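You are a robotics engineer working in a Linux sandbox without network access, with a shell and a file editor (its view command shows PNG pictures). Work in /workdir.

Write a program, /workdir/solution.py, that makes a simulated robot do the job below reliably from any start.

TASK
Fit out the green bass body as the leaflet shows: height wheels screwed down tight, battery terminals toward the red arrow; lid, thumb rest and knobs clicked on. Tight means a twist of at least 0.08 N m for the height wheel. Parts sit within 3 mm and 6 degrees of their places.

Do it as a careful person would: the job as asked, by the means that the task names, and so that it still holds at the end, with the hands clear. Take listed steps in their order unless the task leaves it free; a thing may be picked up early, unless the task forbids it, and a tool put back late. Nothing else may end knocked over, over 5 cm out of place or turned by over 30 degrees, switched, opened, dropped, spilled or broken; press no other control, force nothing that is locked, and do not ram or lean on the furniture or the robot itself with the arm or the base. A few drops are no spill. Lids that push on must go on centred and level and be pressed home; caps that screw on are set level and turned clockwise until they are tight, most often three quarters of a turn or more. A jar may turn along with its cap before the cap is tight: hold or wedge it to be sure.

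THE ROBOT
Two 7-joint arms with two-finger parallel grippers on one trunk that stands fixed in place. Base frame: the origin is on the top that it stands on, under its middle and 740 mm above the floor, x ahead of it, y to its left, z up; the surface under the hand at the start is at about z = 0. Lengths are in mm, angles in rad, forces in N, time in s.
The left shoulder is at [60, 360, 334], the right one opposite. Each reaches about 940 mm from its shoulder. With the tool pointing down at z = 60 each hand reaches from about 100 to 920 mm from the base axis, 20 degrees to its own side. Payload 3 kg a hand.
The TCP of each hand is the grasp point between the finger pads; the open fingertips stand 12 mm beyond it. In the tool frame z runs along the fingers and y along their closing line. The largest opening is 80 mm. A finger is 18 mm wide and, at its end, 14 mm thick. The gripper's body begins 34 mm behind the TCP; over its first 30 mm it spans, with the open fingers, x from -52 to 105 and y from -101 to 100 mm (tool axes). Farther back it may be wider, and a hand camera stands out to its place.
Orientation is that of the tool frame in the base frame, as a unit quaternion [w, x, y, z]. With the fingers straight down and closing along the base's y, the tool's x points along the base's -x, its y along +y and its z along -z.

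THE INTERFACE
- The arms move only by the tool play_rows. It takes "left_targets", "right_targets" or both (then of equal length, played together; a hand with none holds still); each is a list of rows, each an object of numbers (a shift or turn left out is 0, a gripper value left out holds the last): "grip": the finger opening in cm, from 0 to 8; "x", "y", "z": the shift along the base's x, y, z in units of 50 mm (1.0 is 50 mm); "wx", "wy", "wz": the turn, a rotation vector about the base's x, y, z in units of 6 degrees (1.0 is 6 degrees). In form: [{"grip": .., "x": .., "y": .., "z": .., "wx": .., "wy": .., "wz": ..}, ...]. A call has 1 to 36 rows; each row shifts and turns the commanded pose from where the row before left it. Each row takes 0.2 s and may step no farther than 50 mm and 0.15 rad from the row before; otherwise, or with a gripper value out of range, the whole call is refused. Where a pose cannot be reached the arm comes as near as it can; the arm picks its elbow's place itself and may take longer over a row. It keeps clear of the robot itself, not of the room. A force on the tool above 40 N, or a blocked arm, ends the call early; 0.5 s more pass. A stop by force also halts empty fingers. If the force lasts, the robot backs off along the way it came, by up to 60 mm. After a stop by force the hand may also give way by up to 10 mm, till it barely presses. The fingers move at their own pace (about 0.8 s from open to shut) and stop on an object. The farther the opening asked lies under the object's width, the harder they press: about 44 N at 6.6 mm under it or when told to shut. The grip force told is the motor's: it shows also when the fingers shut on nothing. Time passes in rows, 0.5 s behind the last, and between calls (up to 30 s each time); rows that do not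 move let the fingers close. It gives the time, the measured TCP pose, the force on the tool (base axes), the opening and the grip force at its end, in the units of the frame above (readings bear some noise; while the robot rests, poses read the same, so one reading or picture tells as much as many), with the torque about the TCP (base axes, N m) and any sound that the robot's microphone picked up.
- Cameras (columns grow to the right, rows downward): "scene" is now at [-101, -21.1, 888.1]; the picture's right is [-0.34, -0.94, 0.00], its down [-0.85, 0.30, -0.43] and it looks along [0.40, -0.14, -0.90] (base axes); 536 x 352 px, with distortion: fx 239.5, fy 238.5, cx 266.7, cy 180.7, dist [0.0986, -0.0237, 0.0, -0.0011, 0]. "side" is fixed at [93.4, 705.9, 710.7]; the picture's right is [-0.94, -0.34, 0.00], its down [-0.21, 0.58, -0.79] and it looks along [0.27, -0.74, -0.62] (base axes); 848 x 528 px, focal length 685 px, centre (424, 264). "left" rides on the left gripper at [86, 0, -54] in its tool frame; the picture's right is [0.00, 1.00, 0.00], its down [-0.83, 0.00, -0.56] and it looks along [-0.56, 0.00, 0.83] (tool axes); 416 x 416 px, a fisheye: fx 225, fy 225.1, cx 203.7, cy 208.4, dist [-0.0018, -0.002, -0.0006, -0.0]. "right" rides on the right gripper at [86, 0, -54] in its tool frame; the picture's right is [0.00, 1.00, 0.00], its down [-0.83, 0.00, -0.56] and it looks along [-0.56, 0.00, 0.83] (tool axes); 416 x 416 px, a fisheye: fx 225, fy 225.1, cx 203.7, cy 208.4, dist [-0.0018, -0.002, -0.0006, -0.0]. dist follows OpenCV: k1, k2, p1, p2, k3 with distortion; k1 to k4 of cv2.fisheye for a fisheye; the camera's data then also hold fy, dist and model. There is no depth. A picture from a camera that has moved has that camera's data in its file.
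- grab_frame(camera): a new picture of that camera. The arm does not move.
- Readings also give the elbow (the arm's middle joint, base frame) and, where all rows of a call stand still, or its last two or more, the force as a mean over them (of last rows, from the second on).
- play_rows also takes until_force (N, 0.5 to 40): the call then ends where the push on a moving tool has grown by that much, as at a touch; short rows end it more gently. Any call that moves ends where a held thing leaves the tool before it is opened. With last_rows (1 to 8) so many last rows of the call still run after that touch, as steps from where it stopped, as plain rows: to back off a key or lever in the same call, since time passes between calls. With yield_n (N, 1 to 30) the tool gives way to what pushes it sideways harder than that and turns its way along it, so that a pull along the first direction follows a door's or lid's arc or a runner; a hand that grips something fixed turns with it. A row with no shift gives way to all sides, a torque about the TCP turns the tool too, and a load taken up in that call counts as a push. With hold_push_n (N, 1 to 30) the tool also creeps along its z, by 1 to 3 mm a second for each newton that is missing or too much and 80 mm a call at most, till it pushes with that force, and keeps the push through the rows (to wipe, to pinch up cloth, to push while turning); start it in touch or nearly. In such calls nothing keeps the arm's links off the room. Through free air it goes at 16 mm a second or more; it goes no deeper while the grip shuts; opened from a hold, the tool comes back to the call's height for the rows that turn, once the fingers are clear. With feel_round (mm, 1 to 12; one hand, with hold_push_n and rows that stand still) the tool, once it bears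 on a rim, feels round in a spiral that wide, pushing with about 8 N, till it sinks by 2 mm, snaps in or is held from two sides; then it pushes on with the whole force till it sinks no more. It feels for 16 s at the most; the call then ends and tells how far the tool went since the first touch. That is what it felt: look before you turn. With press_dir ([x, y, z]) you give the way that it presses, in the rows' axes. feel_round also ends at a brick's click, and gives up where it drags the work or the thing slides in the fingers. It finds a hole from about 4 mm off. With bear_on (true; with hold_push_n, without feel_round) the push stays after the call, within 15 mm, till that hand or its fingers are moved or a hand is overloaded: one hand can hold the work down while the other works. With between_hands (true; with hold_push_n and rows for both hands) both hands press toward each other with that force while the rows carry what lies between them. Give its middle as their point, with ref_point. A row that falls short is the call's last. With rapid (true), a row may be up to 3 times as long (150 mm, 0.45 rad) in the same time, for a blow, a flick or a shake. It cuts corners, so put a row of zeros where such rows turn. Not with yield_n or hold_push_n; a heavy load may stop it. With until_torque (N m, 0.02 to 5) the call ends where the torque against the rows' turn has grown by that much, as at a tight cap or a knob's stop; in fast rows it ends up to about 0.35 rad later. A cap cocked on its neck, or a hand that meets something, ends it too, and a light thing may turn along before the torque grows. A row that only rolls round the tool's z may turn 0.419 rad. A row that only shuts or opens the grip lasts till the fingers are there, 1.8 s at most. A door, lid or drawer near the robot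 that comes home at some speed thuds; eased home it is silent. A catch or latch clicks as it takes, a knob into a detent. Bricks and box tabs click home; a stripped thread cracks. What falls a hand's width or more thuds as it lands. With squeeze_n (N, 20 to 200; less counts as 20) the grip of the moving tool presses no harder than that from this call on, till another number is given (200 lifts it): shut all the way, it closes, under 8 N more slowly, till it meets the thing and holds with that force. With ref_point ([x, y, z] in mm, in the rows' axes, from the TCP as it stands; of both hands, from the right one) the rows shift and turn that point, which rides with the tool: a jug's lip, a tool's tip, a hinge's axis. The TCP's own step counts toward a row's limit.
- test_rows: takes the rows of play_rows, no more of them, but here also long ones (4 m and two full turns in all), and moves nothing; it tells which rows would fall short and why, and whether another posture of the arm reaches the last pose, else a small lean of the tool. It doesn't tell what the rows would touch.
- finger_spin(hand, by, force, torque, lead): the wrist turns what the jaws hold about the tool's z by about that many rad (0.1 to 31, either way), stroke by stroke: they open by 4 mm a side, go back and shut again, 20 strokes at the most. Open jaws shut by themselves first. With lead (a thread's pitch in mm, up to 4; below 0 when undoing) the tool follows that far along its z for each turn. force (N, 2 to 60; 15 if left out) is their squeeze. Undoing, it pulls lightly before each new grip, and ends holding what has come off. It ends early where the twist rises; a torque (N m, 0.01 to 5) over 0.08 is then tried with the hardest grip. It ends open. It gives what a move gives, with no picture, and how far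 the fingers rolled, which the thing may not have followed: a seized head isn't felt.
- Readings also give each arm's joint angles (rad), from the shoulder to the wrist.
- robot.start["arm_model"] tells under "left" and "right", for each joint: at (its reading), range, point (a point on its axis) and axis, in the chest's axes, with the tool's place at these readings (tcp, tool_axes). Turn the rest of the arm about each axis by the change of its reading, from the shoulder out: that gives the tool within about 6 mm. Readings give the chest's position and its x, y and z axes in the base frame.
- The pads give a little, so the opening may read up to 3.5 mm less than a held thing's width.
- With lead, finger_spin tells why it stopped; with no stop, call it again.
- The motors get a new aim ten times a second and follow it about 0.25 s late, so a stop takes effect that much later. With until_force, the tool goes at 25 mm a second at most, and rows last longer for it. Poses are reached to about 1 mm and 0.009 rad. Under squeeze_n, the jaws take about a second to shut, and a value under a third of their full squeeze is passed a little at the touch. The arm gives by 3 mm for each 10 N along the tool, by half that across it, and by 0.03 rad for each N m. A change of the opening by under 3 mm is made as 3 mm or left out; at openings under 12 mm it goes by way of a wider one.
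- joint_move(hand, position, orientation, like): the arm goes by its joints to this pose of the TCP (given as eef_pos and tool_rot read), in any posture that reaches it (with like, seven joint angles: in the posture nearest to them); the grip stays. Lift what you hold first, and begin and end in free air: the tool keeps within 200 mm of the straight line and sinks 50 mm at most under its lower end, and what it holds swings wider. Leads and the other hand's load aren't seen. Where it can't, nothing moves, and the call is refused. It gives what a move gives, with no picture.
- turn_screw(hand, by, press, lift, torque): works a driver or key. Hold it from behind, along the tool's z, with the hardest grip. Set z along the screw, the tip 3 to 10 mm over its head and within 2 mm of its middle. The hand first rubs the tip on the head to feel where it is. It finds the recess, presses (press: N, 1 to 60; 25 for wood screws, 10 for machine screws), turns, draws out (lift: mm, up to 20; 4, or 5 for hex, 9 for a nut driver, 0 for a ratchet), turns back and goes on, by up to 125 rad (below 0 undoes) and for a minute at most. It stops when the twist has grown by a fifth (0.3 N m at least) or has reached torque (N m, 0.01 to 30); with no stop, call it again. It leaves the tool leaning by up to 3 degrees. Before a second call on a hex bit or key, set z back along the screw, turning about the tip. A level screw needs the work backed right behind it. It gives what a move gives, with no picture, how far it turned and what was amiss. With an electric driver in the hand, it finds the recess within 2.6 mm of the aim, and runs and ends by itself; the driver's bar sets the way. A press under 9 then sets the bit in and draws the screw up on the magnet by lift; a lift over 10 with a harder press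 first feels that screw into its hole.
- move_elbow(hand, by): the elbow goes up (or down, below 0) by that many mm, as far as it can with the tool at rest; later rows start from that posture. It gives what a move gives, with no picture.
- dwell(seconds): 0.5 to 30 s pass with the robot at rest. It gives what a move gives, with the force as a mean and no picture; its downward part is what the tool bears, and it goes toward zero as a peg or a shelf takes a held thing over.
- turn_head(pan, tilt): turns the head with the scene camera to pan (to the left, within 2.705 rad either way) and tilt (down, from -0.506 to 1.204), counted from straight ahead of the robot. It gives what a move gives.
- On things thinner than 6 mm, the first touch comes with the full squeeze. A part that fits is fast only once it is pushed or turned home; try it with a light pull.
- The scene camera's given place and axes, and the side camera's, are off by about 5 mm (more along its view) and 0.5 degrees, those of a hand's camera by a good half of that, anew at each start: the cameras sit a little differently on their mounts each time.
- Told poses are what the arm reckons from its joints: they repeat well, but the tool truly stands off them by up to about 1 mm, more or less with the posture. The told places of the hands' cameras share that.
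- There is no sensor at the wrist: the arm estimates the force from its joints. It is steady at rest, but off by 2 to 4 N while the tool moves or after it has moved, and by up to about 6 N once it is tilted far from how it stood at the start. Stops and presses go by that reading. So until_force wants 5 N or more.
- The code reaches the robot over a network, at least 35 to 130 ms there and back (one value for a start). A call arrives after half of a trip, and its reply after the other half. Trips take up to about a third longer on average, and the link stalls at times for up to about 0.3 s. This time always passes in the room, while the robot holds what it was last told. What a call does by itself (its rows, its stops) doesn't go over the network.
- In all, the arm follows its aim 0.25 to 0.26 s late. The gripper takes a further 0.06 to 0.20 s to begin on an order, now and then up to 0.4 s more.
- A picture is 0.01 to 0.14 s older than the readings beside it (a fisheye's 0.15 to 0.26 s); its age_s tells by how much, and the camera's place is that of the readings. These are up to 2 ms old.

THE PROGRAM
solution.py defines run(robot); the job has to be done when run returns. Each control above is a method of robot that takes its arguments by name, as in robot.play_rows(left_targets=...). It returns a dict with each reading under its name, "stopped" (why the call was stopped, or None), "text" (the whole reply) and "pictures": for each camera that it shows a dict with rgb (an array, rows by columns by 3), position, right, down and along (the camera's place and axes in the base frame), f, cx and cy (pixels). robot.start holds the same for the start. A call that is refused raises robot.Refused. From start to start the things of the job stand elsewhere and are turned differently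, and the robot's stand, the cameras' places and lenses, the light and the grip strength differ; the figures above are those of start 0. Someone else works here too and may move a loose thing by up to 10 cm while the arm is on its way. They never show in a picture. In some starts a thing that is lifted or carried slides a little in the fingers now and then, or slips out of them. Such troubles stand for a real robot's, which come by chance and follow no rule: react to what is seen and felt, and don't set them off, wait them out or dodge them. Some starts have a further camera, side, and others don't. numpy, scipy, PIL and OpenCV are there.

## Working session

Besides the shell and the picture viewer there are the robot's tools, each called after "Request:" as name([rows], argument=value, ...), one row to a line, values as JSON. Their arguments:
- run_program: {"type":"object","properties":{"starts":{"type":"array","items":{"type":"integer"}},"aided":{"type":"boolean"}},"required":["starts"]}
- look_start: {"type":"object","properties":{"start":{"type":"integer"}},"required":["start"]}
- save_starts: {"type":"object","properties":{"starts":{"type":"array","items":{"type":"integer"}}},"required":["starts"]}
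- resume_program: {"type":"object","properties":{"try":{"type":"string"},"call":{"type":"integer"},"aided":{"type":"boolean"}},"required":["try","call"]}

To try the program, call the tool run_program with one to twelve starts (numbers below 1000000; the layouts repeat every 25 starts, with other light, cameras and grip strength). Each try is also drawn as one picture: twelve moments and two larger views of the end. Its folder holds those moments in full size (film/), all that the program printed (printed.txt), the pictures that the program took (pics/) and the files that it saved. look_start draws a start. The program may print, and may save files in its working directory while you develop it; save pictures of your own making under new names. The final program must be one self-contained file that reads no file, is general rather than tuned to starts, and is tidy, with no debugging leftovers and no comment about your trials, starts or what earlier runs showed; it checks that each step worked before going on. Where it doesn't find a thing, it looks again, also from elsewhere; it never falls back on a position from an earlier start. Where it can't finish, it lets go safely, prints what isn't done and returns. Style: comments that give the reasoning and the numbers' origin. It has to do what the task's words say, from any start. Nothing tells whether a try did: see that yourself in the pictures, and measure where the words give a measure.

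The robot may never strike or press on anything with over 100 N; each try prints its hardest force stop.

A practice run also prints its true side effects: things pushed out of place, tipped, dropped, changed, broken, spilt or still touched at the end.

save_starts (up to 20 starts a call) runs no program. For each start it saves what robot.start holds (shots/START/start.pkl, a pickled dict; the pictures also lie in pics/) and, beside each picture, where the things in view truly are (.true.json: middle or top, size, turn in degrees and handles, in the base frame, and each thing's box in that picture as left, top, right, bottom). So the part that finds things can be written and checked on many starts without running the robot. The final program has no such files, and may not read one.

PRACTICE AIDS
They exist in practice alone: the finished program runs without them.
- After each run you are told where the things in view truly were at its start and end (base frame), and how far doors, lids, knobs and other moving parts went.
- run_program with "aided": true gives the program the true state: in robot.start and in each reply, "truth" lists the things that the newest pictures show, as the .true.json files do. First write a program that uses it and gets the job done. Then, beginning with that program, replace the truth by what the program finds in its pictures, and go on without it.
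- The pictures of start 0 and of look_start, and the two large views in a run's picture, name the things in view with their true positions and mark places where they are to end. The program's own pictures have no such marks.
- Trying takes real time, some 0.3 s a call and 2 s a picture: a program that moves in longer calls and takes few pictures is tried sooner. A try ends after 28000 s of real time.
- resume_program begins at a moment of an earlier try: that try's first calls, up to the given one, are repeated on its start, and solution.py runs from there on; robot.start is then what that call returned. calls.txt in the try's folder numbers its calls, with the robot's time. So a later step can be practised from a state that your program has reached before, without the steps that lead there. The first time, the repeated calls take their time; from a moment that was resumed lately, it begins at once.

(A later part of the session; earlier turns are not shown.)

```bash
cd /workdir/dev; cat src/35_find.py src/40_move.py
```

```text
# ---------------------------------------------------------------- finding things

def find_body(shot):
    """The body's frame to some 5 mm, from its three copper-coloured cavities in the green."""
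    cell = 2.0
    xs, ys = np.arange(60, 640, cell), np.arange(-520, 520, cell)
    top = shot.colours(plane(xs, ys, BODY_TOP)) + 5
    redness = np.clip((top[..., 0] - top[..., 1]) / (top[..., 0] + top[..., 1]), -0.15, 0.25)
    patch = plane(np.arange(-90, 91) * cell, np.arange(-90, 91) * cell, 0)
    best = (-1.0, None)
    for yaw in range(-30, 31, 2):
        p = patch @ turn("z", yaw)
        inside = np.minimum.reduce([box_gap(p, (x - a / 2, y - b / 2, -99), (x + a / 2, y + b / 2, 99))
                                    for x, y, a, b in CAVITIES])
        near = (inside < 24).astype(np.float32)
        pattern = (inside < 0) - np.float32((inside < 0).sum() / near.sum()) * near
        match = cv2.matchTemplate(redness, pattern / np.float32((inside < 0).sum()), cv2.TM_CCORR)
        _, score, _, (j, i) = cv2.minMaxLoc(match)
        if score > best[0]:
            best = (score, lying(xs[i + 90], ys[j + 90], 0, yaw))
    return best


def find_leaflet(shot, body):
    """How far the leaflet stands off the body's middle, from the steps at its two white sides."""
    ys = np.arange(-420.0, 420)
    up = np.linspace(0.05, 0.95, 40)[:, None, None]
    points = LEAFLET_FOOT + up * (LEAFLET_TOP - LEAFLET_FOOT) + ys[:, None] * np.array([0, 1, 0])
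    white = np.log(shot.colours(carry(body, points))[..., 2] + 5)
    step = np.median(white[:, 10:] - white[:, :-10], 0)
    width = int(2 * LEAFLET_HALF)
    both = np.minimum(step[:-width], -step[width:]) + 0.3 * (step[:-width] - step[width:])
    return both.max(), ys[both.argmax() + 5] + LEAFLET_HALF


def fit_leaflet(shots, body, middle):
    """Trues that up with the hands' pictures, on the sides of its face and of the sheet that it stands on."""
    edges = np.array([(LEAFLET_FOOT + part * span + (0, side * LEAFLET_HALF, 1), unit(span), (0, side, 0))
                      for span in (0.4 * (LEAFLET_TOP - LEAFLET_FOOT), np.array([150.0, 0, 0]))
                      for part in np.linspace(0.03, 1, 36) for side in (1, -1)])
    fits = [refine(shots, body @ lying(0, middle + by, 0), lambda eye: edges, (3, 6, 0.1, 1e-4, 1e-4, 1e-4),
                   (4, 3, 2), lambda shot: shot.rgb) for by in range(-16, 17, 4)]
    pose, share = max(fits, key=lambda fit: fit[1])
    return share, (inverse(body) @ pose)[1, 3]


def matches(shot, near, edges, span, yaws, cell):
    """Yields the fits of level edges within `span` of the frame `near`: score and pose, the best first.

    The picture is drawn flat onto the edges' plane, and each edge in it becomes a complex number
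    of twice its direction, so that dark on light counts the same as light on dark."""
    points, normals = edges[:, 0] @ [1, 1j, 0], edges[:, 2] @ [1, 1j, 0]
    size = cv2.getOptimalDFTSize(int(2 * (span + np.abs(points).max()) / cell) + 6)
    at = (np.arange(size) - size // 2) * cell
    uv = shot.project(carry(near, plane(at, at, edges[0, 0, 2])))
    flat = sample(shot.smooth, uv)
    lines = (((cv2.Sobel(flat, -1, 0, 1) + 1j * cv2.Sobel(flat, -1, 1, 0)) / 8) ** 2).mean(-1)
    # Wood grain changes the brightness by some 2 % a millimetre, the edge of a part by 6 % or more.
    lines *= sample(shot.clear, uv, cv2.INTER_NEAREST) / (np.abs(lines) + (0.03 * cell) ** 2)
    spectrum = fft.fft2(lines.astype(np.complex64))
    best, best_yaw = np.full((size, size), -1, np.float32), np.zeros((size, size))
    for yaw in yaws:
        swing = np.exp(1j * np.radians(yaw))
        pattern, p = np.zeros((size, size), np.complex64), points * swing / cell
        np.add.at(pattern, (np.round(p.real).astype(int), np.round(p.imag).astype(int)), (normals * swing) ** 2)
        score = fft.ifft2(spectrum * fft.fft2(pattern).conj()).real / len(points)
        best_yaw[score > best] = yaw
        best = np.maximum(best, score)
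    best[np.hypot(*np.meshgrid(at, at)) > span] = -1
    while True:
        _, score, _, (j, i) = cv2.minMaxLoc(best)
        yield score, near @ lying(at[i], at[j], 0, best_yaw[i, j])
        cv2.circle(best, (j, i), int((0.3 * np.abs(points).max() + 4) / cell), -1, -1)


def part_matches(shot, kind, near, span, swing, cell):
    # From one heading to the next, the part's ends move by a cell and a half.
    steps = 0 if kind.round else int(np.ceil(np.radians(swing) * kind.size[0] / (3 * cell)))
    return matches(shot, near, kind.top, span, np.arange(-steps, steps + 1) * swing / max(steps, 1), cell)


def tint(colours):
    """The brightness, redness and blueness of the median of some colours, as logarithms."""
    red, green, blue = np.log(np.median(colours.reshape(-1, 3), 0) + 8)
    return np.array([green, red - green, blue - green])


def top_colours(shot, kind, pose):
    return shot.colours(carry(pose, plane(np.linspace(-0.38, 0.38, 15) * kind.size[0],
                                          np.linspace(-0.33, 0.33, 9) * kind.size[1], kind.shoulder)))


def colour_score(shot, kind, pose):
    """0 where a part has the colour of its kind, and less the farther it is off."""
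    wood = shot.colours(carry(pose, rim(0, 0, 0, kind.size[0] + 24, kind.size[1] + 24, 12)[:, 0]))
    off = length((tint(top_colours(shot, kind, pose)) - tint(wood) - kind.colour) / kind.spread)
    return -0.04 * max(off ** 2 - 3, 0)


def glint_score(shot, kind, pose):
    """Chrome mirrors what is round it, so its outline is faint; but its dome always shows a lamp's glint."""
    if kind is not CHROME_KNOB:
        return 0.0
    blue = top_colours(shot, kind, pose)[..., 2] + 8
    return 0.45 * np.clip(2 * np.log(blue.max() / np.median(blue)) - 0.4, -0.4, 1)


def red_end_ahead(shots, pose):
    """The battery's pose, turned so that its x points to the red band by the terminals."""
    tops = [top_colours(shot, BATTERY, pose) for shot in shots]
    return pose if sum(tint(top[-3:])[1] - tint(top[:3])[1] for top in tops) > 0 else pose @ lying(0, 0, 0, 180)


def shows(shot, room, kind, pose):
    """Whether a picture shows nearly all of a part's top, and from near enough."""
    points = carry(pose, kind.top[::3, 0])
    clear = (sample(shot.clear, shot.project(points), cv2.INTER_NEAREST) > 0) & room.sight(shot.eye, points, shot.links)
    return clear.mean() > 0.8 and length(shot.eye - pose[:3, 3]) < 370


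# Parts score 1.0 to 1.8 from above and 0.7 or more at a slant. The best of all the shadows, knots
# and corners on the table stays under 0.8, and any one bare spot under 0.7.
SURE, LIKELY, DOUBTFUL = 0.95, 0.7, 0.6


def judge(shots, kind, pose, by_colour=True):
    """Fits a supposed part to pictures that show it, and gives a score with the fitted pose.

    The score adds up the share of the edges that lie where they should, how well those of the top
    run along the model's, and the colour. It is a little lower the fewer the pictures are."""
    pose, _ = fit_part(shots, kind, pose, reaches=(4, 3, 2, 2))
    scores = []
    for shot in shots:
        own, share = fit_part([shot], kind, pose, (0.7, 0.7, 0.3, 1e-3, 1e-3, 0.02), (2, 2))
        scores.append(share + next(part_matches(shot, kind, own, 1.5, 0, 1.0))[0] + glint_score(shot, kind, own)
                      + by_colour * colour_score(shot, kind, own))
    return np.mean(scores) - 0.15 / len(shots), red_end_ahead(shots, pose) if kind is BATTERY else pose


def sightings(shots, room, kind):
    """What may be parts of one kind on the free table: score and thing, the best first."""
    guesses = []
    for shot in shots:
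        near = lying(*(shot.eye + shot.aim)[:2] / 2, 0, yaw_of(room.body))
        for score, pose in islice(part_matches(shot, kind, near, 1.1 * shot.eye[2], 90, 1.5), 60):
            if score < 0.25:
                break
            if (room.open_table(pose[:3, 3]) and colour_score(shot, kind, pose) + glint_score(shot, kind, pose) > -0.8
                    and room.things_gap(pose[:3, 3] + UP) > 4):
                guesses.append((score, pose))
    found, tried = [], []
    for _, pose in sorted(guesses, key=lambda guess: -guess[0]):
        if len(tried) < 30 and all(length((pose - other)[:3, 3]) > 3 for other in tried):
            tried.append(pose)
            showing = [shot for shot in shots if shows(shot, room, kind, pose)]
            if showing:
                score, pose = judge(showing, kind, pose)
                found.append((score, Thing(kind, pose)))
    return sorted(found, key=lambda sighting: -sighting[0])


# ---------------------------------------------------------------- moving

TRAVEL = 34.0  # nothing on a travelling hand goes lower: the tallest loose part is 20 mm high
SELF_GAP = 4.0  # the spheres over the links are generous, so little more is asked between them
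ARM_GAP = 30.0  # the robot refuses poses that bring one arm much closer than this to the other
HOP = 0.8  # rad; joint_move picks its own way, which is the straight one over a short hop
SWAY = 0.07  # rad; it refuses a hop that tips a loaded hand by much more on the way
COARSE_HAND = np.array([(0, y, z, 22) for y in (-78, 0, 78) for z in (-58, -130)] + [(93, 0, -66, 21)], float)


def upright_posture(hand, bearing, radius, height):
    """The posture with the elbow straight up that holds the tool at this place round the arm's base."""
    place = SHOULDER[hand] * [1, 1, 0] + turn("z", bearing) @ [radius, 0, height]
    choice = postures(hand, tool_at(place, bearing))
    return choice[(np.abs(choice[:, 2]) + np.abs(choice[:, 4])).argmin()]


# An idle arm waits high up over its own side. The right one has a wall beside it, so it points ahead.
PARKED = {"left": upright_posture("left", 35, 330, 340), "right": upright_posture("right", 0, 330, 340)}


def sway(hand, start, end):
    """How far the tool tips on the straight way between two postures, beyond what its ends make it."""
    along = arm_shape(hand, np.linspace(start, end, 15))[0][:, :3, 2]
    return length(along - unit(np.linspace(along[0], along[-1], 15))).max()


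def arm_spheres(hand, joints):
    """Centres and radii of spheres over a whole arm and its hand."""
    tools, centres = arm_shape(hand, joints)
    shell = np.array([(0, y, -70, 48) for y in (-65, 0, 65)]
                     + [(93, 0, -66, 25), (0, 0, -140, 60), (0, 35, -10, 32), (0, -35, -10, 32)], float)
    return np.vstack([centres[0], carry(tools[0], shell[:, :3])]), np.r_[ARM_RADII, shell[:, 3]]


class Arms:
    """Moves the arms clear of the room, in postures of its own choosing."""

    def __init__(self, robot, room):
        self.robot, self.room, self.state = robot, room, robot.start
        self.mount = {hand: MOUNT for hand in HANDS}
        self.bias = {hand: np.zeros(3) for hand in HANDS}
        self.load = {hand: None for hand in HANDS}
        self.held_at = {}  # the opening that each hand took its load with
        self.snaps = 0  # how many have been heard
        # Each move lands some 0.3 mm off its aim, by chance. Rows are therefore counted from the
        # last aim: counted from the reading, they would carry that error on into the next move.
        self.aim = {hand: self.tool(hand) for hand in HANDS}

    def joints(self, hand):
        return np.array(self.state[hand + "_joint angles"])

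    def opening(self, hand):
        return self.state[hand + "_gripper_width"]

    def force(self, hand):
        return np.array(self.state.get(hand + "_mean force", self.state[hand + "_wrist_force"]))

    def tool(self, hand):
        """The tool's pose, in the same reckoning as the hand's camera."""
        w, x, y, z = self.state[hand + "_tool_rot"]
        return frame(self.state[hand + "_eef_pos"] + self.bias[hand], Rotation.from_quat([x, y, z, w]).as_matrix())

    def call(self, name, **arguments):
        try:
            self.state = getattr(self.robot, name)(**arguments)
        except self.robot.Refused as why:
            raise NoWay(f"{name} was refused: {why}") from why
        self.snaps += any("snap" in line for line in self.state["text"].split("\n") if line.startswith("heard"))
        return self.state

    def look(self, camera):
        # A fisheye's picture is up to 0.26 s old, and the arm sways for a moment after a move.
        self.call("dwell", seconds=0.6)
        picture = self.robot.grab_frame(camera=camera)["pictures"][camera]
        if camera not in HANDS:
            return Shot(picture)
        shot = Shot(picture, camera, self.opening(camera))
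        shot.pose = shot.tool @ self.mount[camera]
        shot.links = self.links(camera, self.joints(camera))
        if self.load[camera] is not None:
            shot.screens = [carry(shot.tool @ self.load[camera].in_hand, self.load[camera].kind.corners)]
        drift = (shot.tool - self.tool(camera))[:3, 3]
        self.bias[camera], self.aim[camera] = self.bias[camera] + drift, shifted(self.aim[camera], drift)
        return shot

    # -- clearance

    def outline(self, hand, opening=None):
        """Spheres over a hand and what it holds, in the tool frame."""
        spheres = hand_spheres(self.opening(hand) if opening is None else opening)
        load = self.load[hand]
        return spheres if load is None else np.vstack([spheres, load.spheres()])

    def gaps(self, hand, joints, outline, other=None):
        """For rows of joint angles: the least distances from the room and from the robot itself."""
        tools, links = arm_shape(hand, joints)
        shell = carry_all(tools, outline[:, :3])
        points, radii = np.concatenate([links[:, 2:], shell], 1), np.r_[ARM_RADII[2:], outline[:, 3]]
        room = (self.room.furniture_gap(points) - radii).min(1)
        low, low_radii = points[:, 3:], radii[3:]
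        own = (self.room.stand_gap(low) - low_radii).min(1)
        low, low_radii = points[:, LOWER_ARM.start - 2:], radii[LOWER_ARM.start - 2:]
        for k in range(3):
            own = np.minimum(own, (length(low - links[:, k, None]) - low_radii - ARM_RADII[k]).min(1))
        centres, sizes = arm_spheres(OTHER[hand], self.joints(OTHER[hand]) if other is None else other)
        apart = (cdist(points.reshape(-1, 3), centres) - sizes).min(1).reshape(len(points), -1)
        own = np.minimum(own, (apart - radii).min(1) - ARM_GAP)
        return room, own, shell

    def strain(self, hand, joints):
        """How poor postures are: elbow swung aside, joints near their ends, links near things."""
        room, own, _ = self.gaps(hand, joints, COARSE_HAND, PARKED[OTHER[hand]])
        slack = np.minimum(joints - JOINT_MIN, JOINT_MAX - joints)
        cost = (joints[:, 2] ** 2 + 0.12 * joints[:, 4] ** 2 + 60 * (np.maximum(0.16 - slack, 0) ** 2).sum(1)
                + (np.maximum(30 - room, 0) / 15) ** 2 + (np.maximum(35 - own, 0) / 15) ** 2)
        return np.where((room > 1) & (own > SELF_GAP), cost, np.inf)

    def posture(self, hand, tools, near=None):
        """The cost and the angles of the best posture at tools[0] that leads on through the rest."""
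        cost, later = None, None
        for tool in reversed(tools):
            joints = postures(hand, tool)
            joints = joints[np.abs(joints[:, 2]) < 1.9]
            if not len(joints):
                return np.inf, None
            own = self.strain(hand, joints) / len(tools)
            if later is not None:
                apart = np.abs(joints[:, None] - later[None]).max(-1)
                own = own + np.where(apart < 0.9, cost + apart ** 2, np.inf).min(1)
            cost, later = own, joints
        if near is not None:
            cost = cost + 0.35 * np.abs(later - near).max(1)
        return cost.min(), later[cost.argmin()]

    def way_is_clear(self, hand, start, end, care):
        """Whether the straight way between two postures keeps its distance, times `care`, from everything."""
        way = np.linspace(start, end, int(np.abs(end - start).max() / 0.04) + 3)
        outline = self.outline(hand)
        room, own, shell = self.gaps(hand, way, outline)
        low = np.minimum(shell[..., 2] - TRAVEL + 8, self.room.fittings_gap(shell))
        low = (low - outline[:, 3]).min(1)
        # Next to an end that is itself close to something, no more is asked than that end has.
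        moved = np.abs(way - start).max(1), np.abs(way - end).max(1)
        for gap, wanted in ((room, 20), (own, 22), (low, 8)):
            need = np.minimum(care * wanted, np.minimum(gap[0] + 15 * care * moved[0], gap[-1] + 15 * care * moved[1]) - 2)
            if (gap < need).any():
                return False
        return True

    def waypoints(self, hand, start, end):
        """Postures to pass through: above both ends and the way between them, and on an arc round the arm's base."""
        found, bearings = [], []

        def add(tool, near):
            choice = postures(hand, tool)
            if len(choice):
                found.append(choice[np.abs(choice - near).max(1).argmin()])

        for joints in (start, end):
            tool = arm_shape(hand, joints)[0][0]
            out = (tool[:3, 3] - SHOULDER[hand]) * [1, 1, 0]
            home = unit(out) * (420 - length(out))
            bearings.append(np.arctan2(out[1], out[0]))
            for by in (25 * UP, 60 * UP, 150 * UP, 60 * UP + 0.3 * home, 90 * UP + 0.7 * home, -70 * tool[:3, 2]):
                add(shifted(tool, by), joints)
        for joints in np.linspace(start, end, 6)[1:-1]:
            tool = arm_shape(hand, joints)[0][0]
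            out = unit((tool[:3, 3] - SHOULDER[hand]) * [1, 1, 0])
            for height, far in product((75, 130), (-40, 0, 50)):
                add(tool_at(tool[:3, 3] * [1, 1, 0] + height * UP + far * out, yaw_of(tool)), joints)
        for bearing in (bearings[0], np.mean(bearings), bearings[1]):
            for radius, height in ((340, 130), (460, 130), (400, 220), (360, 360)):
                upright = upright_posture(hand, np.degrees(bearing), radius, height)
                for last in (start[6], (start[6] + end[6]) / 2, end[6]):
                    found.append(np.r_[upright[:6], last])
        found = np.array(found)
        room, own, _ = self.gaps(hand, found, self.outline(hand))
        return found[(room > 8) & (own > 8)]

    def route(self, hand, end, refused=()):
        """The quickest clear chain of postures to `end`. Ways are checked only once they are wanted."""
        start = self.joints(hand)
        if not refused and self.way_is_clear(hand, start, end, 1):
            return [end]
        nodes = np.vstack([start, end, self.waypoints(hand, start, end)])
        apart = np.abs(nodes[:, None] - nodes[None])
        for care in (1, 0.4):
            # A joint_move takes 0.8 s and 1.3 s more for each rad of the joint that goes farthest.
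            seconds, checked = 0.8 + 1.3 * apart.max(-1) + 0.3 * apart[..., :6].sum(-1), set()
            for here, there in refused:
                seconds[np.ix_(*(np.abs(nodes - joints).max(1) < 0.1 for joints in (here, there)))] = 0
            for _ in range(400):
                _, before = dijkstra(seconds, indices=0, return_predecessors=True)
                if before[1] < 0:
                    break
                chain = [1]
                while chain[0]:
                    chain.insert(0, before[chain[0]])
                for a, b in zip(chain, chain[1:]):
                    if (a, b) not in checked and not self.way_is_clear(hand, nodes[a], nodes[b], care):
                        seconds[a, b] = seconds[b, a] = 0
                        break
                    checked.add((a, b))
                else:
                    return list(nodes[chain[1:]])
        raise NoWay(f"no clear way for the {hand} arm")

    def has_route(self, hand, end):
        try:
            return bool(self.route(hand, end))
        except NoWay:
            return False

    # -- moves

    def hop(self, hand, tool, like):
        x, y, z, w = Rotation.from_matrix(tool[:3, :3]).as_quat().tolist()
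        reply = self.call("joint_move", hand=hand, position=(tool[:3, 3] - self.bias[hand]).tolist(),
                          orientation=[w, x, y, z], like=like.tolist())
        self.aim[hand] = self.tool(hand) if reply["stopped"] else tool
        self.check(hand, reply)

    def travel(self, hand, tool, joints):
        """Goes to a tool pose through free air, and arrives in the given posture."""
        refused = []
        chain = self.route(hand, joints)
        while chain:
            start, end = self.joints(hand), chain.pop(0)
            # The sway of a hop goes with the square of its length.
            count = max(np.abs(end - start)[:6].max() / HOP,
                        0 if self.load[hand] is None else np.sqrt(sway(hand, start, end) / SWAY))
            try:
                for like in np.linspace(start, end, int(count) + 2)[1:-1]:
                    self.hop(hand, arm_shape(hand, like)[0][0], like)
                self.hop(hand, arm_shape(hand, end)[0][0] if chain else tool, end)
            except NoWay:
                refused.append((self.joints(hand), end))
                if len(refused) > 3:
                    raise
                chain = self.route(hand, joints, refused)

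    def check(self, hand, reply, touch_expected=False):
        """Raises the trouble, if any, that a move's reply tells of."""
        if self.load[hand] is not None and not self.holds(hand):
            raise Trouble(f"the {self.load[hand].kind.name} slipped out of the {hand} hand")
        if reply["stopped"] and not touch_expected:
            raise Trouble(f"the {hand} arm was stopped: {reply['stopped']}")

    def holds(self, hand):
        """Whether the jaws are still as far apart as when they took their load."""
        return abs(self.opening(hand) - self.held_at[hand]) < 2.5 and "left the" not in (self.state["stopped"] or "")

    def reach(self, hand, tools):
        """Travels to tools[0], in a posture that leads on through the others."""
        cost, joints = self.posture(hand, tools, self.joints(hand))
        if not np.isfinite(cost):
            raise NoWay(f"the {hand} arm has no posture for that place")
        self.travel(hand, tools[0], joints)

    def park(self, hand):
        """Takes an arm out of the other's way and out of the head's view."""
        if np.abs(self.joints(hand) - PARKED[hand])[:6].max() > 0.1:
            joints = np.r_[PARKED[hand][:6], np.clip(self.joints(hand)[6], -2.6, 1.0)]
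            self.travel(hand, arm_shape(hand, joints)[0][0], joints)

    def rows(self, hand, goals, step, grip=None):
        """Rows for straight moves through these poses, none longer than `step` mm or 0.12 rad."""
        rows, jaws = [], {} if grip is None else {"grip": float(np.clip(grip, 0, 80)) / 10}
        for start, goal in zip([self.aim[hand], *goals], goals):
            shift = goal[:3, 3] - start[:3, 3]
            twist = Rotation.from_matrix(goal[:3, :3] @ start[:3, :3].T).as_rotvec()
            count = int(max(1, np.ceil(length(shift) / step), np.ceil(length(twist) / 0.12)))
            # The robot rounds each row to 0.1 mm. Rounding the stations instead keeps that from adding up.
            for part in np.diff(np.round(np.outer(np.arange(count + 1) / count, shift), 1), axis=0):
                values = np.r_[part / 50, twist / np.radians(6) / count].tolist()
                rows.append(dict(zip(("x", "y", "z", "wx", "wy", "wz"), values), **jaws))
        return rows

    def slide(self, hand, *goals, step=30.0, grip=None, pressing=False, **options):
        """Moves straight through these poses. Where it is `pressing`, the tool may stay behind its aim."""
        start, rows = self.aim[hand], self.rows(hand, goals, step, grip)
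        for first in range(0, len(rows), 36):
            reply = self.call("play_rows", **{hand + "_targets": rows[first:first + 36]}, **options)
            if reply["stopped"]:
                break
        short = (self.tool(hand) - goals[-1])[:3, 3]
        if "row's line" in (reply["stopped"] or ""):
            way = unit((goals[-1] - start)[:3, 3])
            self.aim[hand] = shifted(goals[-1], way * dot(short, way))
        elif reply["stopped"] or length(short) > 4 and not (pressing or options):
            note("RESYNC", short)
            self.aim[hand] = self.tool(hand)
        else:
            self.aim[hand] = goals[-1]
        self.check(hand, reply, touch_expected=bool(options))

    def shift(self, hand, by, step=15.0, **options):
        self.slide(hand, shifted(self.aim[hand], by), step=step, **options)

    def grip(self, hand, opening, **options):
        self.call("play_rows", **{hand + "_targets": [{"grip": float(np.clip(opening, 0, 80)) / 10}]}, **options)

    def can_follow(self, hand, tools):
        """Whether the robot itself expects to get through these poses, one after the other."""
        rows = self.rows(hand, tools, 20)[:36]
        return "would fall short" not in self.robot.test_rows(**{hand + "_targets": rows})["text"]

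    def can_reach(self, hand, tool):
        """Whether the robot knows of any posture at this pose that keeps clear of its own body."""
        return "no clear posture" not in self.robot.test_rows(**{hand + "_targets": self.rows(hand, [tool], 1000)})["text"]

    def links(self, hand, joints):
        """Spheres over all of the robot that may come into this hand's picture."""
        centres, radii = arm_spheres(OTHER[hand], self.joints(OTHER[hand]))
        return np.vstack([centres, arm_shape(hand, joints)[1][0, :-3]]), np.r_[radii, ARM_RADII[:-3]]
```

```bash
cd /workdir/dev; cat src/45_holds.py src/50_survey.py
```

```text
# ---------------------------------------------------------------- ways to get hold of a part

EASY = 3.3  # a plan that costs less is taken as it is; comfortable ones cost about 1
FIN = 5.0  # the lid is taken by the fin on its top, which is this thick


def jaw_span(kind):
    return FIN if kind is LID else kind.size[1]


class Hold:
    """A way to get at a part. `way` lists tool poses in the part's frame, from the one to look
    from to the one that touches it; `span` is what the jaws then close on, or 0 for a press."""

    def __init__(self, way, span, opening, cost, plain=False):
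        self.way, self.span, self.opening, self.cost, self.plain = np.array(way), span, opening, cost, plain


def plain_holds(kind):
    """Upright on the part's middle, as it goes into its seat.

    The first look is from beyond the part, where the camera sees it from nearly straight above;
    an error in height then makes none in its place."""
    holds, span = [], jaw_span(kind)
    for yaw, play, (ahead, height) in product(range(0, 360, 15 if kind.round else 180), (7, 4, 2.5),
                                              ((50, 80), (30, 95), (60, 125))):
        stations = ((ahead, height), (ahead / 2, height), (0, height), (0, kind.height + 22), (0, kind.grip))
        holds.append(Hold([tool_at(turn("z", yaw) @ [x, 0, z], yaw) for x, z in stations], span, span + 2 * play,
                          (7 - play) / 6 + (height - 80) / 100, plain=True))
    return holds


def leaning_way(point, yaw, lean, lower, aside=0.0):
    """Along the fingers, till a spot of their end is at `point`: the spot lies `lower` mm toward the
    lower edge and `aside` mm along the closing line."""
    tool = tool_at((0, 0, 0), yaw, lean)
    tool = shifted(tool, point - carry(tool, (lower * np.clip(lean / 20, -1, 1), aside, TIP)))
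    return [shifted(tool, (10 * UP - 45 * tool[:3, 2]) * part) for part in (1, 0.5, 0)]


def awkward_holds(kind):
    """Any pinch that will lift a part out of a tight place: leaning, off its middle or end to end.

    The leans end where the camera (28 degrees) or the plug on the other side comes down to the table."""
    holds = []
    long_side = kind.size[0] if kind is not LID else 27.0
    sides = [(yaw, jaw_span(kind), x) for yaw in range(0, 360, 15 if kind.round else 180)
             for x in ([0] if kind.round or kind is SADDLE else np.linspace(-1, 1, 7) * (long_side / 2 - 7))]
    if not kind.round and kind.size[0] < 65:
        sides += [(yaw, kind.size[0] + (4 if kind is BATTERY else 0), 0) for yaw in (90, 270)]
    for (yaw, span, x), lean, play in product(sides, (0, 10, 19, 27, -12, -25, -38), (7, 3.5)):
        height = min(kind.grip - TIP, 6) + 3 * abs(np.sin(np.radians(lean)))
        holds.append(Hold(leaning_way(np.array([x, 0, height]), yaw, lean, 6), span, span + 2 * play,
                          abs(lean) / 60 + abs(x) / 60 + (7 - play) / 6))
    return holds


def presses(thing, bench_yaw):
    """Fingertips on a part's top, to drag it from where no pinch gets round it.

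    In a corner it takes one finger of the wide open hand, which is only 50 mm from the hand's end."""
    kind, holds = thing.kind, []
    reach = kind.size[0] / 2 - 10
    spots = (0, -reach, -reach / 2, reach / 2, reach) if reach > 20 and kind is not LID else (0,)
    for x, yaw, lean, aside in product(spots, range(0, 360, 15), (20, 28, 35, -20, -35, -50), (0, 50, -50)):
        way = leaning_way(np.array([x, 0, kind.height]), yaw + bench_yaw - yaw_of(thing.pose), lean, 9, aside)
        holds.append(Hold(way, 0, 80 if aside else 0, abs(lean) / 60 + abs(x) / 60 + abs(aside) / 80))
    return holds


def slack(room, tools, opening, thing, but=()):
    """For each tool pose: how much more room the hand has there than the errors of place ask for."""
    outline, palm = hand_spheres(opening), slice(len(PALM))
    points = carry_all(tools, outline[:, :3])
    gaps = np.minimum.reduce([room.furniture_gap(points) - 3.5, room.stand_gap(points) - 6,
                              room.things_gap(points, (thing, *but)) - 1.5])
    gaps[:, palm] = np.minimum.reduce([gaps[:, palm], points[:, palm, 2] - 4, thing.gap(points[:, palm]) - 2])
    return (gaps - outline[:, 3]).min(1)


class Plan:
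    """A hold with the hand for it and the posture to begin in."""

    def __init__(self, cost, thing, hold, hand, joints):
        self.cost, self.thing, self.hold, self.hand, self.joints = cost, thing, hold, hand, joints
        self.drag = None  # the shift, where the part is to be dragged
        self.frees = None  # the other part, where this one is only in the way

    @property
    def way(self):
        return self.thing.pose @ self.hold.way

    @property
    def end(self):
        return self.way[-1] if self.drag is None else shifted(self.way[-1], self.drag)


class Planner:
    """Chooses holds, and remembers those that didn't work out."""

    def __init__(self, arms, room):
        self.arms, self.room, self.barred = arms, room, []

    def bar(self, hand, tool):
        self.barred.append((hand, tool))

    def doubt(self, hand, tool):
        """The cost of a pose like those that failed before: each one nearby counts against it."""
        near = [np.abs(tool - failed)[:3, :3].max() for other, failed in self.barred
                if hand == other and length((tool - failed)[:3, 3]) < 30]
        return np.inf if near and min(near) < 0.1 else sum(3 if turned < 0.6 else 1 for turned in near)

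    def with_room(self, thing, holds, but=()):
        """The holds that the hand has room for, each with its cost, the cheapest first."""
        found = []
        for opening in {hold.opening for hold in holds}:
            group = [hold for hold in holds if hold.opening == opening]
            ways = thing.pose @ np.array([hold.way for hold in group])
            spare = slack(self.room, ways[:, -1], opening, thing, but)
            for station in range(ways.shape[1] - 1):
                left = spare > 0
                if left.any():
                    # The jaws are wide open for the first look, and travel wants some more room.
                    there = slack(self.room, ways[left, station], opening if station else 80, thing, but)
                    spare[left] = np.minimum(spare[left], there - (0 if station else 2))
            found += [(hold.cost + (max(9 - room, 0) / 7) ** 2, hold) for hold, room in zip(group, spare) if room > 0]
        return sorted(found, key=lambda option: option[0])

    def choose(self, thing, holds, extra=lambda hand, hold: 0.0, but=()):
        """The best plan among some holds, or None. `extra` is the cost of what is to follow."""
        arms, best, known = self.arms, None, set()
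        for cost, hold in self.with_room(thing, holds, but):
            if best and cost + 0.3 > best.cost:
                break
            way = thing.pose @ hold.way[[0, -1]]
            for hand in HANDS:
                key = hand, way.tobytes()
                if key in known:
                    continue
                known.add(key)
                strain, joints = arms.posture(hand, way, arms.joints(hand))
                # The far hand is used only where it is clearly the better one.
                total = cost + strain + self.doubt(hand, way[-1]) + 0.4 * ((thing.place[1] > 0) != (hand == "left"))
                if total < (best.cost if best else np.inf):
                    total += extra(hand, hold)
                    if total < (best.cost if best else np.inf):
                        best = Plan(total, thing, hold, hand, joints)
        return best

    def freedom(self, thing, by):
        """How far a part would be from furniture and robot after these shifts, up to a hand's half length."""
        points = thing.footprint()[None] + by[:, None]
        return np.minimum(np.minimum(self.room.furniture_gap(points), self.room.stand_gap(points) - 10).min(1), 105)

    def choose_drag(self, thing, but=()):
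        """The best plan to drag a part toward open table, or None."""
        room = self.room
        shifts = np.array([turn("z", way + yaw_of(room.body))[:, 0] * far for way in range(0, 360, 15) for far in (20, 35, 55)])
        gain = self.freedom(thing, shifts) - self.freedom(thing, np.zeros((1, 3)))
        path = thing.footprint() + shifts[:, None, None] * np.linspace(0.15, 1, 7)[:, None, None]
        near = room.things_gap(path, (thing, *but)).min((1, 2))
        free = room.open_table(thing.place + shifts) & (near > 2) & (gain > 8)
        order = [k for k in np.argsort(-(gain + np.minimum(near, 15))) if free[k]][:8]
        drags = {}

        def best_drag(hand, hold):
            tool = thing.pose @ hold.way[-1]
            for k in order:
                stations = np.array([shifted(tool, shifts[k] * part) for part in (0.33, 0.66, 1)])
                if (slack(room, stations, hold.opening, Thing(thing.kind, shifted(thing.pose, -200 * UP)), (thing, *but)).min() > 0
                        and np.isfinite(self.arms.posture(hand, [tool, stations[-1]])[0])):
                    drags[hand, hold] = shifts[k]
                    return (55 - gain[k]) / 30
            return np.inf

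        plan = self.choose(thing, presses(thing, yaw_of(room.body)), best_drag, but) if order else None
        if plan:
            plan.drag = drags[plan.hand, plan.hold]
        return plan

    def free_spot(self, hand, thing, extra, away_from=None):
        """The best place on open table to set a held part down at, so that it can then be taken in the plain way.

        Gives the part's pose there and the posture for the tool above it, or None."""
        room, arms, kind = self.room, self.arms, thing.kind
        plain = [hold for hold in plain_holds(kind) if hold.cost == 0]
        cells = carry(room.body, plane(np.arange(-260, 300, 20.0), np.arange(-540, 560, 20.0), 0)).reshape(-1, 3)
        spare = np.minimum.reduce([room.things_gap(cells) - 15, room.furniture_gap(cells) - 35, room.stand_gap(cells) - 100])
        spare = np.minimum(spare, 85) - (kind.size[0] + kind.size[1]) / 4
        # An arm works at ease from 335 to 735 mm off its own axis.
        stretch = {other: np.maximum(np.abs(length((cells - SHOULDER[other])[:, :2]) - 535) - 200, 0) for other in HANDS}
        usable = room.open_table(cells) & (spare > 0) & (stretch[hand] < 120)
        if away_from is not None:
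            usable &= length(cells - away_from.place) > 140
        later = np.min([stretch[other] + 20 * min(8, *(extra(other, hold) for hold in plain)) for other in HANDS], 0)
        promise = length(cells - arms.tool(hand)[:3, 3]) / 15 - np.minimum(spare, 35) + stretch[hand] + later
        heading, tried, least, best = yaw_of(arms.tool(hand) @ thing.in_hand), [], np.inf, None
        for cell in cells[usable][np.argsort(promise[usable])]:
            if least < 2.5 + len(tried) / 10 or len(tried) > 80:
                break
            if tried and length(cell - np.array(tried)).min() < 35:
                continue
            tried.append(cell)
            for swing in (0, 30, -30, 60, -60, 90, -90, 120, -120, 150, -150, 180):
                there = Thing(kind, lying(*cell, heading + swing))
                tool = there.pose @ inverse(thing.in_hand)
                if (slack(room, tool[None], arms.opening(hand) + 14, there)[0] < 2
                        or room.things_gap(there.footprint()).min() < 8):
                    continue
                cost, joints = arms.posture(hand, [shifted(tool, 45 * UP), tool], arms.joints(hand))
                cost += self.doubt(hand, tool)
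                if cost > min(5, least - 1):
                    continue
                plan = self.choose(there, plain, extra)
                cost += plan.cost if plan else 10
                if cost < least and arms.has_route(hand, joints):
                    least, best = cost, (there.pose, joints)
                if least < 2.5 or kind.round:
                    break
        return best


# ---------------------------------------------------------------- looking over the bench

class Survey:
    """Finds out where everything is, and keeps the room's list of things up to date."""

    def __init__(self, arms, room):
        self.arms, self.room = arms, room
        self.body = {}  # the body's frame as each arm reckons it; the two differ by up to 3 mm

    def missing(self, kind):
        return kind.count - sum(thing.kind is kind for thing in self.room.things)

    def begin(self):
        leaflet = self.find_bench()
        shots = []
        for hand in HANDS:
            self.calibrate(hand)
            shots += self.look_over(hand, self.table_cells(), 240)
        share, middle = fit_leaflet(shots, self.room.body, leaflet)
        if share > 0.35:
            self.room.leaflet = middle + np.array([-1, 1]) * (LEAFLET_HALF + 1)
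        self.search(self.take_stock(shots), 0)

    def find_bench(self):
        """Finds the body and the leaflet with the head's camera."""
        arms, best = self.arms, (-1.0, None)
        for pan in (0.0, -0.35, 0.35):
            arms.call("turn_head", pan=pan, tilt=1.1)
            best = max(best, find_body(arms.look("scene")), key=lambda found: found[0])
            if best[0] > 0.15:
                break
        if best[0] < 0.08:
            raise Trouble("the bass body is not to be seen")
        self.room.body = best[1]
        for hand in HANDS:
            arms.park(hand)
        shot = arms.look("scene")
        self.room.body = max(best, find_body(shot), key=lambda found: found[0])[1]
        score, middle = find_leaflet(shot, self.room.body)
        if score > 0.4:
            self.room.leaflet = middle + np.array([-1, 1]) * (LEAFLET_HALF + 15)
        return middle

    def calibrate(self, hand):
        """Looks at the body from four sides and from higher up; that tells the camera's mount."""
        arms, room = self.arms, self.room
        arms.park(OTHER[hand])
        way = 1 if hand == "right" else -1
        for swing in (0, 25, -25):
            shots = []
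            for side, height in ((40, 230), (-90, 135), (0, 135), (90, 135), (170, 135)):
                middle = carry(room.body, (-10, 60, 0))
                out = middle - SHOULDER[hand]
                yaw = np.degrees(np.arctan2(out[1], out[0])) + way * side + swing
                try:
                    arms.reach(hand, [tool_at(middle + turn("z", yaw) @ [45, 0, height], yaw)])
                except NoWay:
                    continue
                shots.append(arms.look(hand))
            if len(shots) < 3:
                continue
            # The head's camera may be 20 mm off, which is more than the edge fit takes up.
            guess = max((next(matches(shot, room.body, BODY_RIMS, 40, range(-8, 9), 1.5)) for shot in shots),
                        key=lambda found: found[0])[1]
            body, mount, share = calibrate(shots, guess)
            if share > 0.55:
                room.body, self.body[hand], arms.mount[hand] = body, body, mount
                return
        raise Trouble(f"the {hand} camera can't make out the body's edges")

    def table_cells(self):
        cells = carry(self.room.body, plane(np.arange(-335, 361, 25.0), np.arange(-600, 616, 25.0), 8)).reshape(-1, 3)
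        return cells[self.room.open_table(cells) & (cells[:, 0] > -10)]

    def views(self, hand, cells, height):
        """Poses and postures for a few pictures that show all these cells, as far as they can be seen."""
        arms, room, spacing = self.arms, self.room, 0.3 * height
        aims = np.unique(np.round(cells / spacing) * spacing * [1, 1, 0], axis=0)
        tools = []
        for yaw, lean in product(range(0, 360, 30), (-15, 10)):
            camera = tool_at((0, 0, 0), yaw, lean) @ MOUNT
            ray = camera[:3, :3] @ FREE_VIEW
            tools += [tool_at(aim + ray * height / ray[2] - camera[:3, 3], yaw, lean) for aim in aims]
        seen = np.array([carry(inverse(tool @ MOUNT), cells) for tool in tools])
        shown = in_view(seen) & (length(seen) < 1.35 * height)
        views, unseen, checked = [], np.ones(len(cells), bool), {}
        # Always the view that adds most; whether the arm can take it is worked out only then.
        while True:
            gain = (shown & unseen).sum(1)
            k = gain.argmax()
            if gain[k] <= len(cells) // 200:
                return views
            if k in checked:
                unseen &= ~shown[k]
                views.append((tools[k], checked[k]))
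                continue
            shell = carry(tools[k], HAND_OPEN[:, :3])
            spare = np.minimum.reduce([room.furniture_gap(shell), room.stand_gap(shell), room.fittings_gap(shell)])
            cost, checked[k] = arms.posture(hand, [tools[k]]) if (spare - HAND_OPEN[:, 3]).min() > 20 else (np.inf, None)
            shown[k] &= cost < 2
            if shown[k].any():
                shown[k, shown[k]] = room.sight(carry(tools[k], MOUNT[:3, 3]), cells[shown[k]], arms.links(hand, checked[k]))

    def look_over(self, hand, cells, height):
        """Pictures of those of the cells that lie on this hand's side."""
        arms, shots = self.arms, []
        cells = cells[(cells[:, 1] > 0) == (hand == "left")]
        if not len(cells):
            return shots
        arms.park(OTHER[hand])
        views = self.views(hand, cells, height)
        while views:
            nearest = np.argmin([np.abs(joints - arms.joints(hand)).max() for _, joints in views])
            try:
                arms.travel(hand, *views.pop(nearest))
            except NoWay:
                continue
            shots.append(arms.look(hand))
        return shots

    def take_stock(self, shots):
        """Strikes out the loose things that these pictures don't bear out, and adds the missing ones
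        that they show. Gives the places where a missing one only might be."""
        room, doubts = self.room, []
        for thing in [thing for thing in room.things if thing.seat is None]:
            showing = [shot for shot in shots if shows(shot, room, thing.kind, thing.pose)]
            if showing and judge(showing, thing.kind, thing.pose)[0] < LIKELY:
                room.things.remove(thing)
        # Big parts first, since an end or a corner of one may pass for a small part.
        for kind in sorted(KINDS, key=lambda kind: -kind.size[0]):
            for score, thing in sightings(shots, room, kind) if self.missing(kind) else ():
                if self.missing(kind) and room.things_gap(thing.footprint()).min() > -1:
                    if score > SURE:
                        room.things.append(thing)
                    elif score > DOUBTFUL:
                        doubts.append(thing.place)
        return doubts

    def search(self, places, radius):
        """Looks for what is missing: round these places, then at doubtful spots, then everywhere."""
        cells = self.table_cells()
        for height in (200, 160, 230, 160, 170):
            if not any(self.missing(kind) for kind in KINDS):
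                return
            if height in (230, 170):
                wanted = cells
            elif len(places):
                wanted = cells[cdist(cells[:, :2], np.array(places)[:, :2]).min(1) < radius + 25]
            else:
                continue
            hands = sorted(HANDS, key=lambda hand: np.abs(self.arms.joints(hand) - PARKED[hand])[:6].max() < 0.1)
            places, radius = self.take_stock([shot for hand in hands for shot in self.look_over(hand, wanted, height)])[:6], 0
```

```bash
cd /workdir/dev; sed -n 1,250p src/60_job.py
```

```text
# ---------------------------------------------------------------- the job

class Seat:
    """Where a part goes, in the body's frame, and how. The heights are those of its underside:
    at `entry` it first meets the body or a pin, and at `rest` it is let go, turned or pressed on."""

    def __init__(self, kind, x, y, z, yaw, entry, rest=None, click=False):
        self.kind, self.pose, self.click = kind, lying(x, y, z, yaw), click
        self.entry, self.rest = entry - z, 0.0 if rest is None else rest - z


# The leaflet's order. The fingers don't fit into the cavities, so pads and battery are let go with
# the fingertips 1 mm over the body, well inside their cavities. A wheel stands on its thread at
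# about 50 mm. The battery's x points to its terminals, and the red arrow to the body's -y.
SEATS = ([Seat(PAD, 0, y, 26, 0, 45, rest=42) for _, y, _, _ in CAVITIES[:2]]
         + [Seat(PICKUP, 0, y, 37, 0, 45) for _, y, _, _ in CAVITIES[:2]]
         + [Seat(WHEEL, x, y, 45, 0, 67, rest=50) for x, y, _, _ in POSTS]
         + [Seat(BRIDGE, 0, 121.1, 53, 0, 67)]
         + [Seat(SADDLE, x, 121.1, 59, 0, 64) for x in POCKETS]
         + [Seat(THUMB_REST, 78, -1, 45, 90, 53, rest=46, click=True), Seat(TAILPIECE, 0, 177.3, 45, 0, 60)]
         + [Seat(BATTERY, 104.1, 105.5, 26, -90, 45, rest=37.5), Seat(LID, 104.1, 104, 44, 90, 47, rest=45, click=True)]
         + [Seat(kind, x, y, 47, 0, 57.7, rest=48, click=True)
            for kind, (x, y, _, _) in zip((BLACK_KNOB, BLACK_KNOB, CHROME_KNOB, CHROME_KNOB), SHAFTS)])
DROPPED_IN = (PAD, BATTERY)
OVER_BODY = 122.0  # the TCP's height where a held part clears all that stands on the body


class Job:
    def __init__(self, robot):
        self.room = Room()
        self.arms = Arms(robot, self.room)
        self.survey = Survey(self.arms, self.room)
        self.planner = Planner(self.arms, self.room)
        self.hand = "right"
        self.lost_at = []
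        self.seen_off = np.eye(4)  # where the held part shows against its model, as it was gripped

    def fit(self, seat):
        """Gets one part into its seat, whatever has to be put right on the way."""
        troubled = False
        for attempt in range(30):
            if attempt % 10 == 0:
                self.planner.barred.clear()
            try:
                if troubled:
                    self.recover()
                troubled = False
                plan = self.next_plan(seat)
                if plan.drag is not None:
                    self.drag(plan)
                elif self.take(plan):
                    if plan.hold.plain:
                        return self.put(plan.thing, seat)
                    self.set_down(plan.frees)
            except Trouble as why:
                print(f"{seat.kind.name}: {why}")
                troubled = True
        raise Trouble(f"the {seat.kind.name} would not go into its place")

    def loose(self, kind=None):
        return [thing for thing in self.room.things if thing.seat is None and kind in (None, thing.kind)]

    def next_plan(self, seat):
        """The best plan that the robot agrees to; close to its own body it knows better than the model here."""
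        for _ in range(40):
            plan = self.best_plan(seat)
            self.arms.park(OTHER[plan.hand])
            if all(self.arms.can_reach(plan.hand, tool) for tool in (plan.end, plan.way[0])):
                break
            note("ORACLE", plan.hand, plan.thing.place[:2].round(), plan.cost, plan.hold.plain, plan.drag)
            self.planner.bar(plan.hand, plan.way[-1])
        return plan

    def best_plan(self, seat):
        """The way to take a part for this seat; failing that, to move one or its neighbour into the open."""
        if not self.loose(seat.kind):
            self.survey.search([], 0)
        things = self.loose(seat.kind)
        if not things:
            raise Trouble(f"no {seat.kind.name} is to be found")
        seat_cost = self.seat_cost(seat)
        plans = [self.planner.choose(thing, plain_holds(seat.kind), seat_cost) for thing in things]
        if not any(plan and plan.cost < EASY for plan in plans):
            plans += [self.plan_to_free(thing) for thing in things]
        if not any(plans):
            plans = [plan for thing in things for plan in self.plans_to_make_room(thing)]
        if not any(plans):
            raise NoWay(f"no hand can get at the {seat.kind.name}")
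        return min(filter(None, plans), key=lambda plan: plan.cost)

    def plan_to_free(self, thing, but=()):
        """A pinch is surer than a drag, so that is tried only where no pinch is comfortable."""
        plan = self.planner.choose(thing, awkward_holds(thing.kind), but=but)
        if not plan or plan.cost > 4:
            drag = self.planner.choose_drag(thing, but)
            if drag and (not plan or drag.cost + 2 < plan.cost):
                plan = drag
        if plan:
            plan.cost += 2.8 + 4 * thing.moves
        return plan

    def plans_to_make_room(self, thing):
        """Plans to move the neighbours within a hand's length; best one that alone is in the way."""
        for other in self.loose():
            if other is not thing and length(other.place - thing.place) < 190:
                plan = self.plan_to_free(other)
                if plan:
                    plan.frees = thing
                    plan.cost += length(other.place - thing.place) / 20 + (0 if self.plan_to_free(thing, [other]) else 20)
                    yield plan

    # -- taking and moving loose parts

    def lose(self, thing):
        """Strikes a part from the list, to be looked for; gives the trouble to raise."""
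        self.room.things.remove(thing)
        self.lost_at.append(thing.place)
        return Trouble(f"the {thing.kind.name} is no longer where it was")

    def find_again(self, shots, thing, span=0.0, swing=24):
        """A part's pose as it shows from close by. It is looked for within its own length, and `span` more."""
        kind, before = thing.kind, thing.pose
        span += max(kind.size[0] / 2, 16)
        guesses = [pose for _, pose in islice(part_matches(shots[-1], kind, before, span, swing, 1.0), 3)]
        if kind is SADDLE:
            guesses.append(next(part_matches(shots[-1], kind, before @ lying(0, 0, 0, 90), span, 45, 1.0))[1])
        guesses = [before] + [pose for pose in guesses if self.room.things_gap(pose[:3, 3] + UP, [thing]) > 0]
        score, pose = max((judge(shots, kind, guess, by_colour=False) for guess in guesses), key=lambda found: found[0])
        note("find_again", kind.name, score, (inverse(before) @ pose)[:2, 3], yaw_of(inverse(before) @ pose))
        if score < LIKELY:
            raise self.lose(thing)
        return pose

    def approach(self, plan):
        """Brings the hand to just short of a part. Tells whether the plan still holds."""
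        arms, hand, thing, hold = self.arms, plan.hand, plan.thing, plan.hold
        self.hand = hand
        if arms.opening(hand) < 78:
            arms.grip(hand, 80)
        try:
            arms.travel(hand, plan.way[0], plan.joints)
            shots = [arms.look(hand)]
            before, thing.pose = thing.pose, self.find_again(shots, thing)
            if not alike(before, thing.pose, 5, 15) or slack(self.room, plan.way[-1:], hold.opening, thing)[0] < -1:
                return False
            if not arms.can_follow(hand, [*plan.way[1:], plan.end]):
                raise NoWay(f"the {hand} arm can't get down to the {thing.kind.name} that way")
        except NoWay:
            self.planner.bar(hand, plan.way[-1])
            raise
        if not hold.plain:
            arms.slide(hand, plan.way[0], grip=hold.opening)
            return True
        arms.slide(hand, plan.way[2], plan.way[3], step=20, grip=hold.opening)
        # The last look is too slanted to measure from, but shows whether the part has been moved meanwhile.
        now = self.find_again(shots + [arms.look(hand)], thing)
        if alike(now, thing.pose, 4, 8):
            return True
        thing.pose = now
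        arms.shift(hand, 40 * UP)
        return False

    def come_down(self, plan, goal):
        """Goes on to a pose by the part, and backs off if the hand meets something on the way."""
        arms, hand = self.arms, plan.hand
        start = arms.aim[hand]
        arms.slide(hand, goal, step=4, until_force=10)
        if length((arms.tool(hand) - goal)[:3, 3]) > 3:
            note("met", (arms.tool(hand) - goal)[:3, 3], arms.force(hand), arms.state["stopped"])
            arms.slide(hand, start, step=10)
            self.planner.bar(hand, plan.way[-1])
            raise self.lose(plan.thing)

    def take(self, plan):
        """Grips a part and lifts it. Tells whether that was done, or the plan has to be made anew."""
        arms, hand, thing = self.arms, plan.hand, plan.thing
        if not self.approach(plan):
            return False
        self.come_down(plan, plan.way[-1])
        # The pad is foam: the lightest grip leaves it its shape.
        arms.grip(hand, 0, squeeze_n=20 if thing.kind is PAD else 200)
        short = plan.hold.span - arms.opening(hand)
        note("grip", thing.kind.name, arms.opening(hand), arms.state[hand + "_grasp_force"])
        if not -1.2 < short < (9 if thing.kind is PAD else 4.5 if thing.kind is BATTERY else 1.9):
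            arms.grip(hand, plan.hold.opening)
            arms.slide(hand, plan.way[-2], step=10)
            raise self.lose(thing)
        # The jaws have squared the part, and centred it between them.
        place = carry(inverse(arms.tool(hand)), thing.place) * [1, 0, 1]
        thing.in_hand = frame(place, plan.hold.way[-1][:3, :3].T)
        arms.load[hand], arms.held_at[hand] = thing, arms.opening(hand)
        if plan.hold.plain and thing.kind not in DROPPED_IN:
            seen, _ = fit_held(arms.look(hand).unscreened(), thing.kind, thing.in_hand, (1.5, 0.5, 0.1), (3, 2, 2))
            self.seen_off = inverse(thing.in_hand) @ seen
        arms.shift(hand, 45 * UP, step=12)
        return True

    def drag(self, plan):
        arms, hand, thing = self.arms, plan.hand, plan.thing
        if not self.approach(plan):
            return
        self.come_down(plan, shifted(plan.way[-1], 2.5 * UP))
        # The arm gives 3 mm for each 10 N, so an aim 3.5 mm under the top presses with about 11 N.
        arms.slide(hand, shifted(plan.way[-1], -3.5 * UP), step=2, pressing=True)
        arms.shift(hand, plan.drag, step=4, pressing=True)
        arms.shift(hand, 14 * UP, step=5)
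        arms.shift(hand, -35 * plan.way[-1][:3, 2], grip=80)
        before, thing.pose = thing.pose, shifted(thing.pose, plan.drag / 2)
        thing.pose = self.find_again([arms.look(hand)], thing, length(plan.drag) / 2, 90)
        note("dragged", plan.drag, (thing.pose - before)[:3, 3])
        if alike(before, thing.pose, 4, 15):
            self.planner.bar(hand, before @ plan.hold.way[-1])

    def set_down(self, away_from=None):
        """Lays the held part on open table, or else back where it came from."""
        arms, hand = self.arms, self.hand
        thing = arms.load[hand]
        taken = sum(other.kind is thing.kind and other.seat is not None for other in self.room.things)
        seat_cost = self.seat_cost([seat for seat in SEATS if seat.kind is thing.kind][taken])
        thing.moves += 1
        for tries_left in reversed(range(5)):
            spot = self.planner.free_spot(hand, thing, seat_cost, away_from) if tries_left else None
            tool = (spot or [thing.pose])[0] @ inverse(thing.in_hand)
            above = shifted(tool, 45 * UP)
            try:
                if spot:
                    arms.travel(hand, above, spot[1])
                elif length((arms.tool(hand) - above)[:3, 3]) > 30:
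                    arms.reach(hand, [above, tool])
                # The part may have slid in the fingers, so it can touch down early.
                arms.slide(hand, shifted(tool, 12 * UP), step=4, until_force=8)
                arms.slide(hand, shifted(tool, -UP), step=1.5, until_force=6)
            except NoWay:
                self.planner.bar(hand, tool)
                continue
            early = (arms.tool(hand) - tool)[2, 3]
            note("set", tool[:2, 3], early)
            if early > 8 or not spot:
                self.planner.bar(hand, tool)
            if early <= 8:
                pose = tool @ thing.in_hand
                self.let_go(hand, 14)
                thing.pose = pose
                arms.shift(hand, 10 * UP - 35 * tool[:3, 2])
                return
            arms.slide(hand, above, step=10)
        raise Trouble(f"the {thing.kind.name} could not be set down")
```

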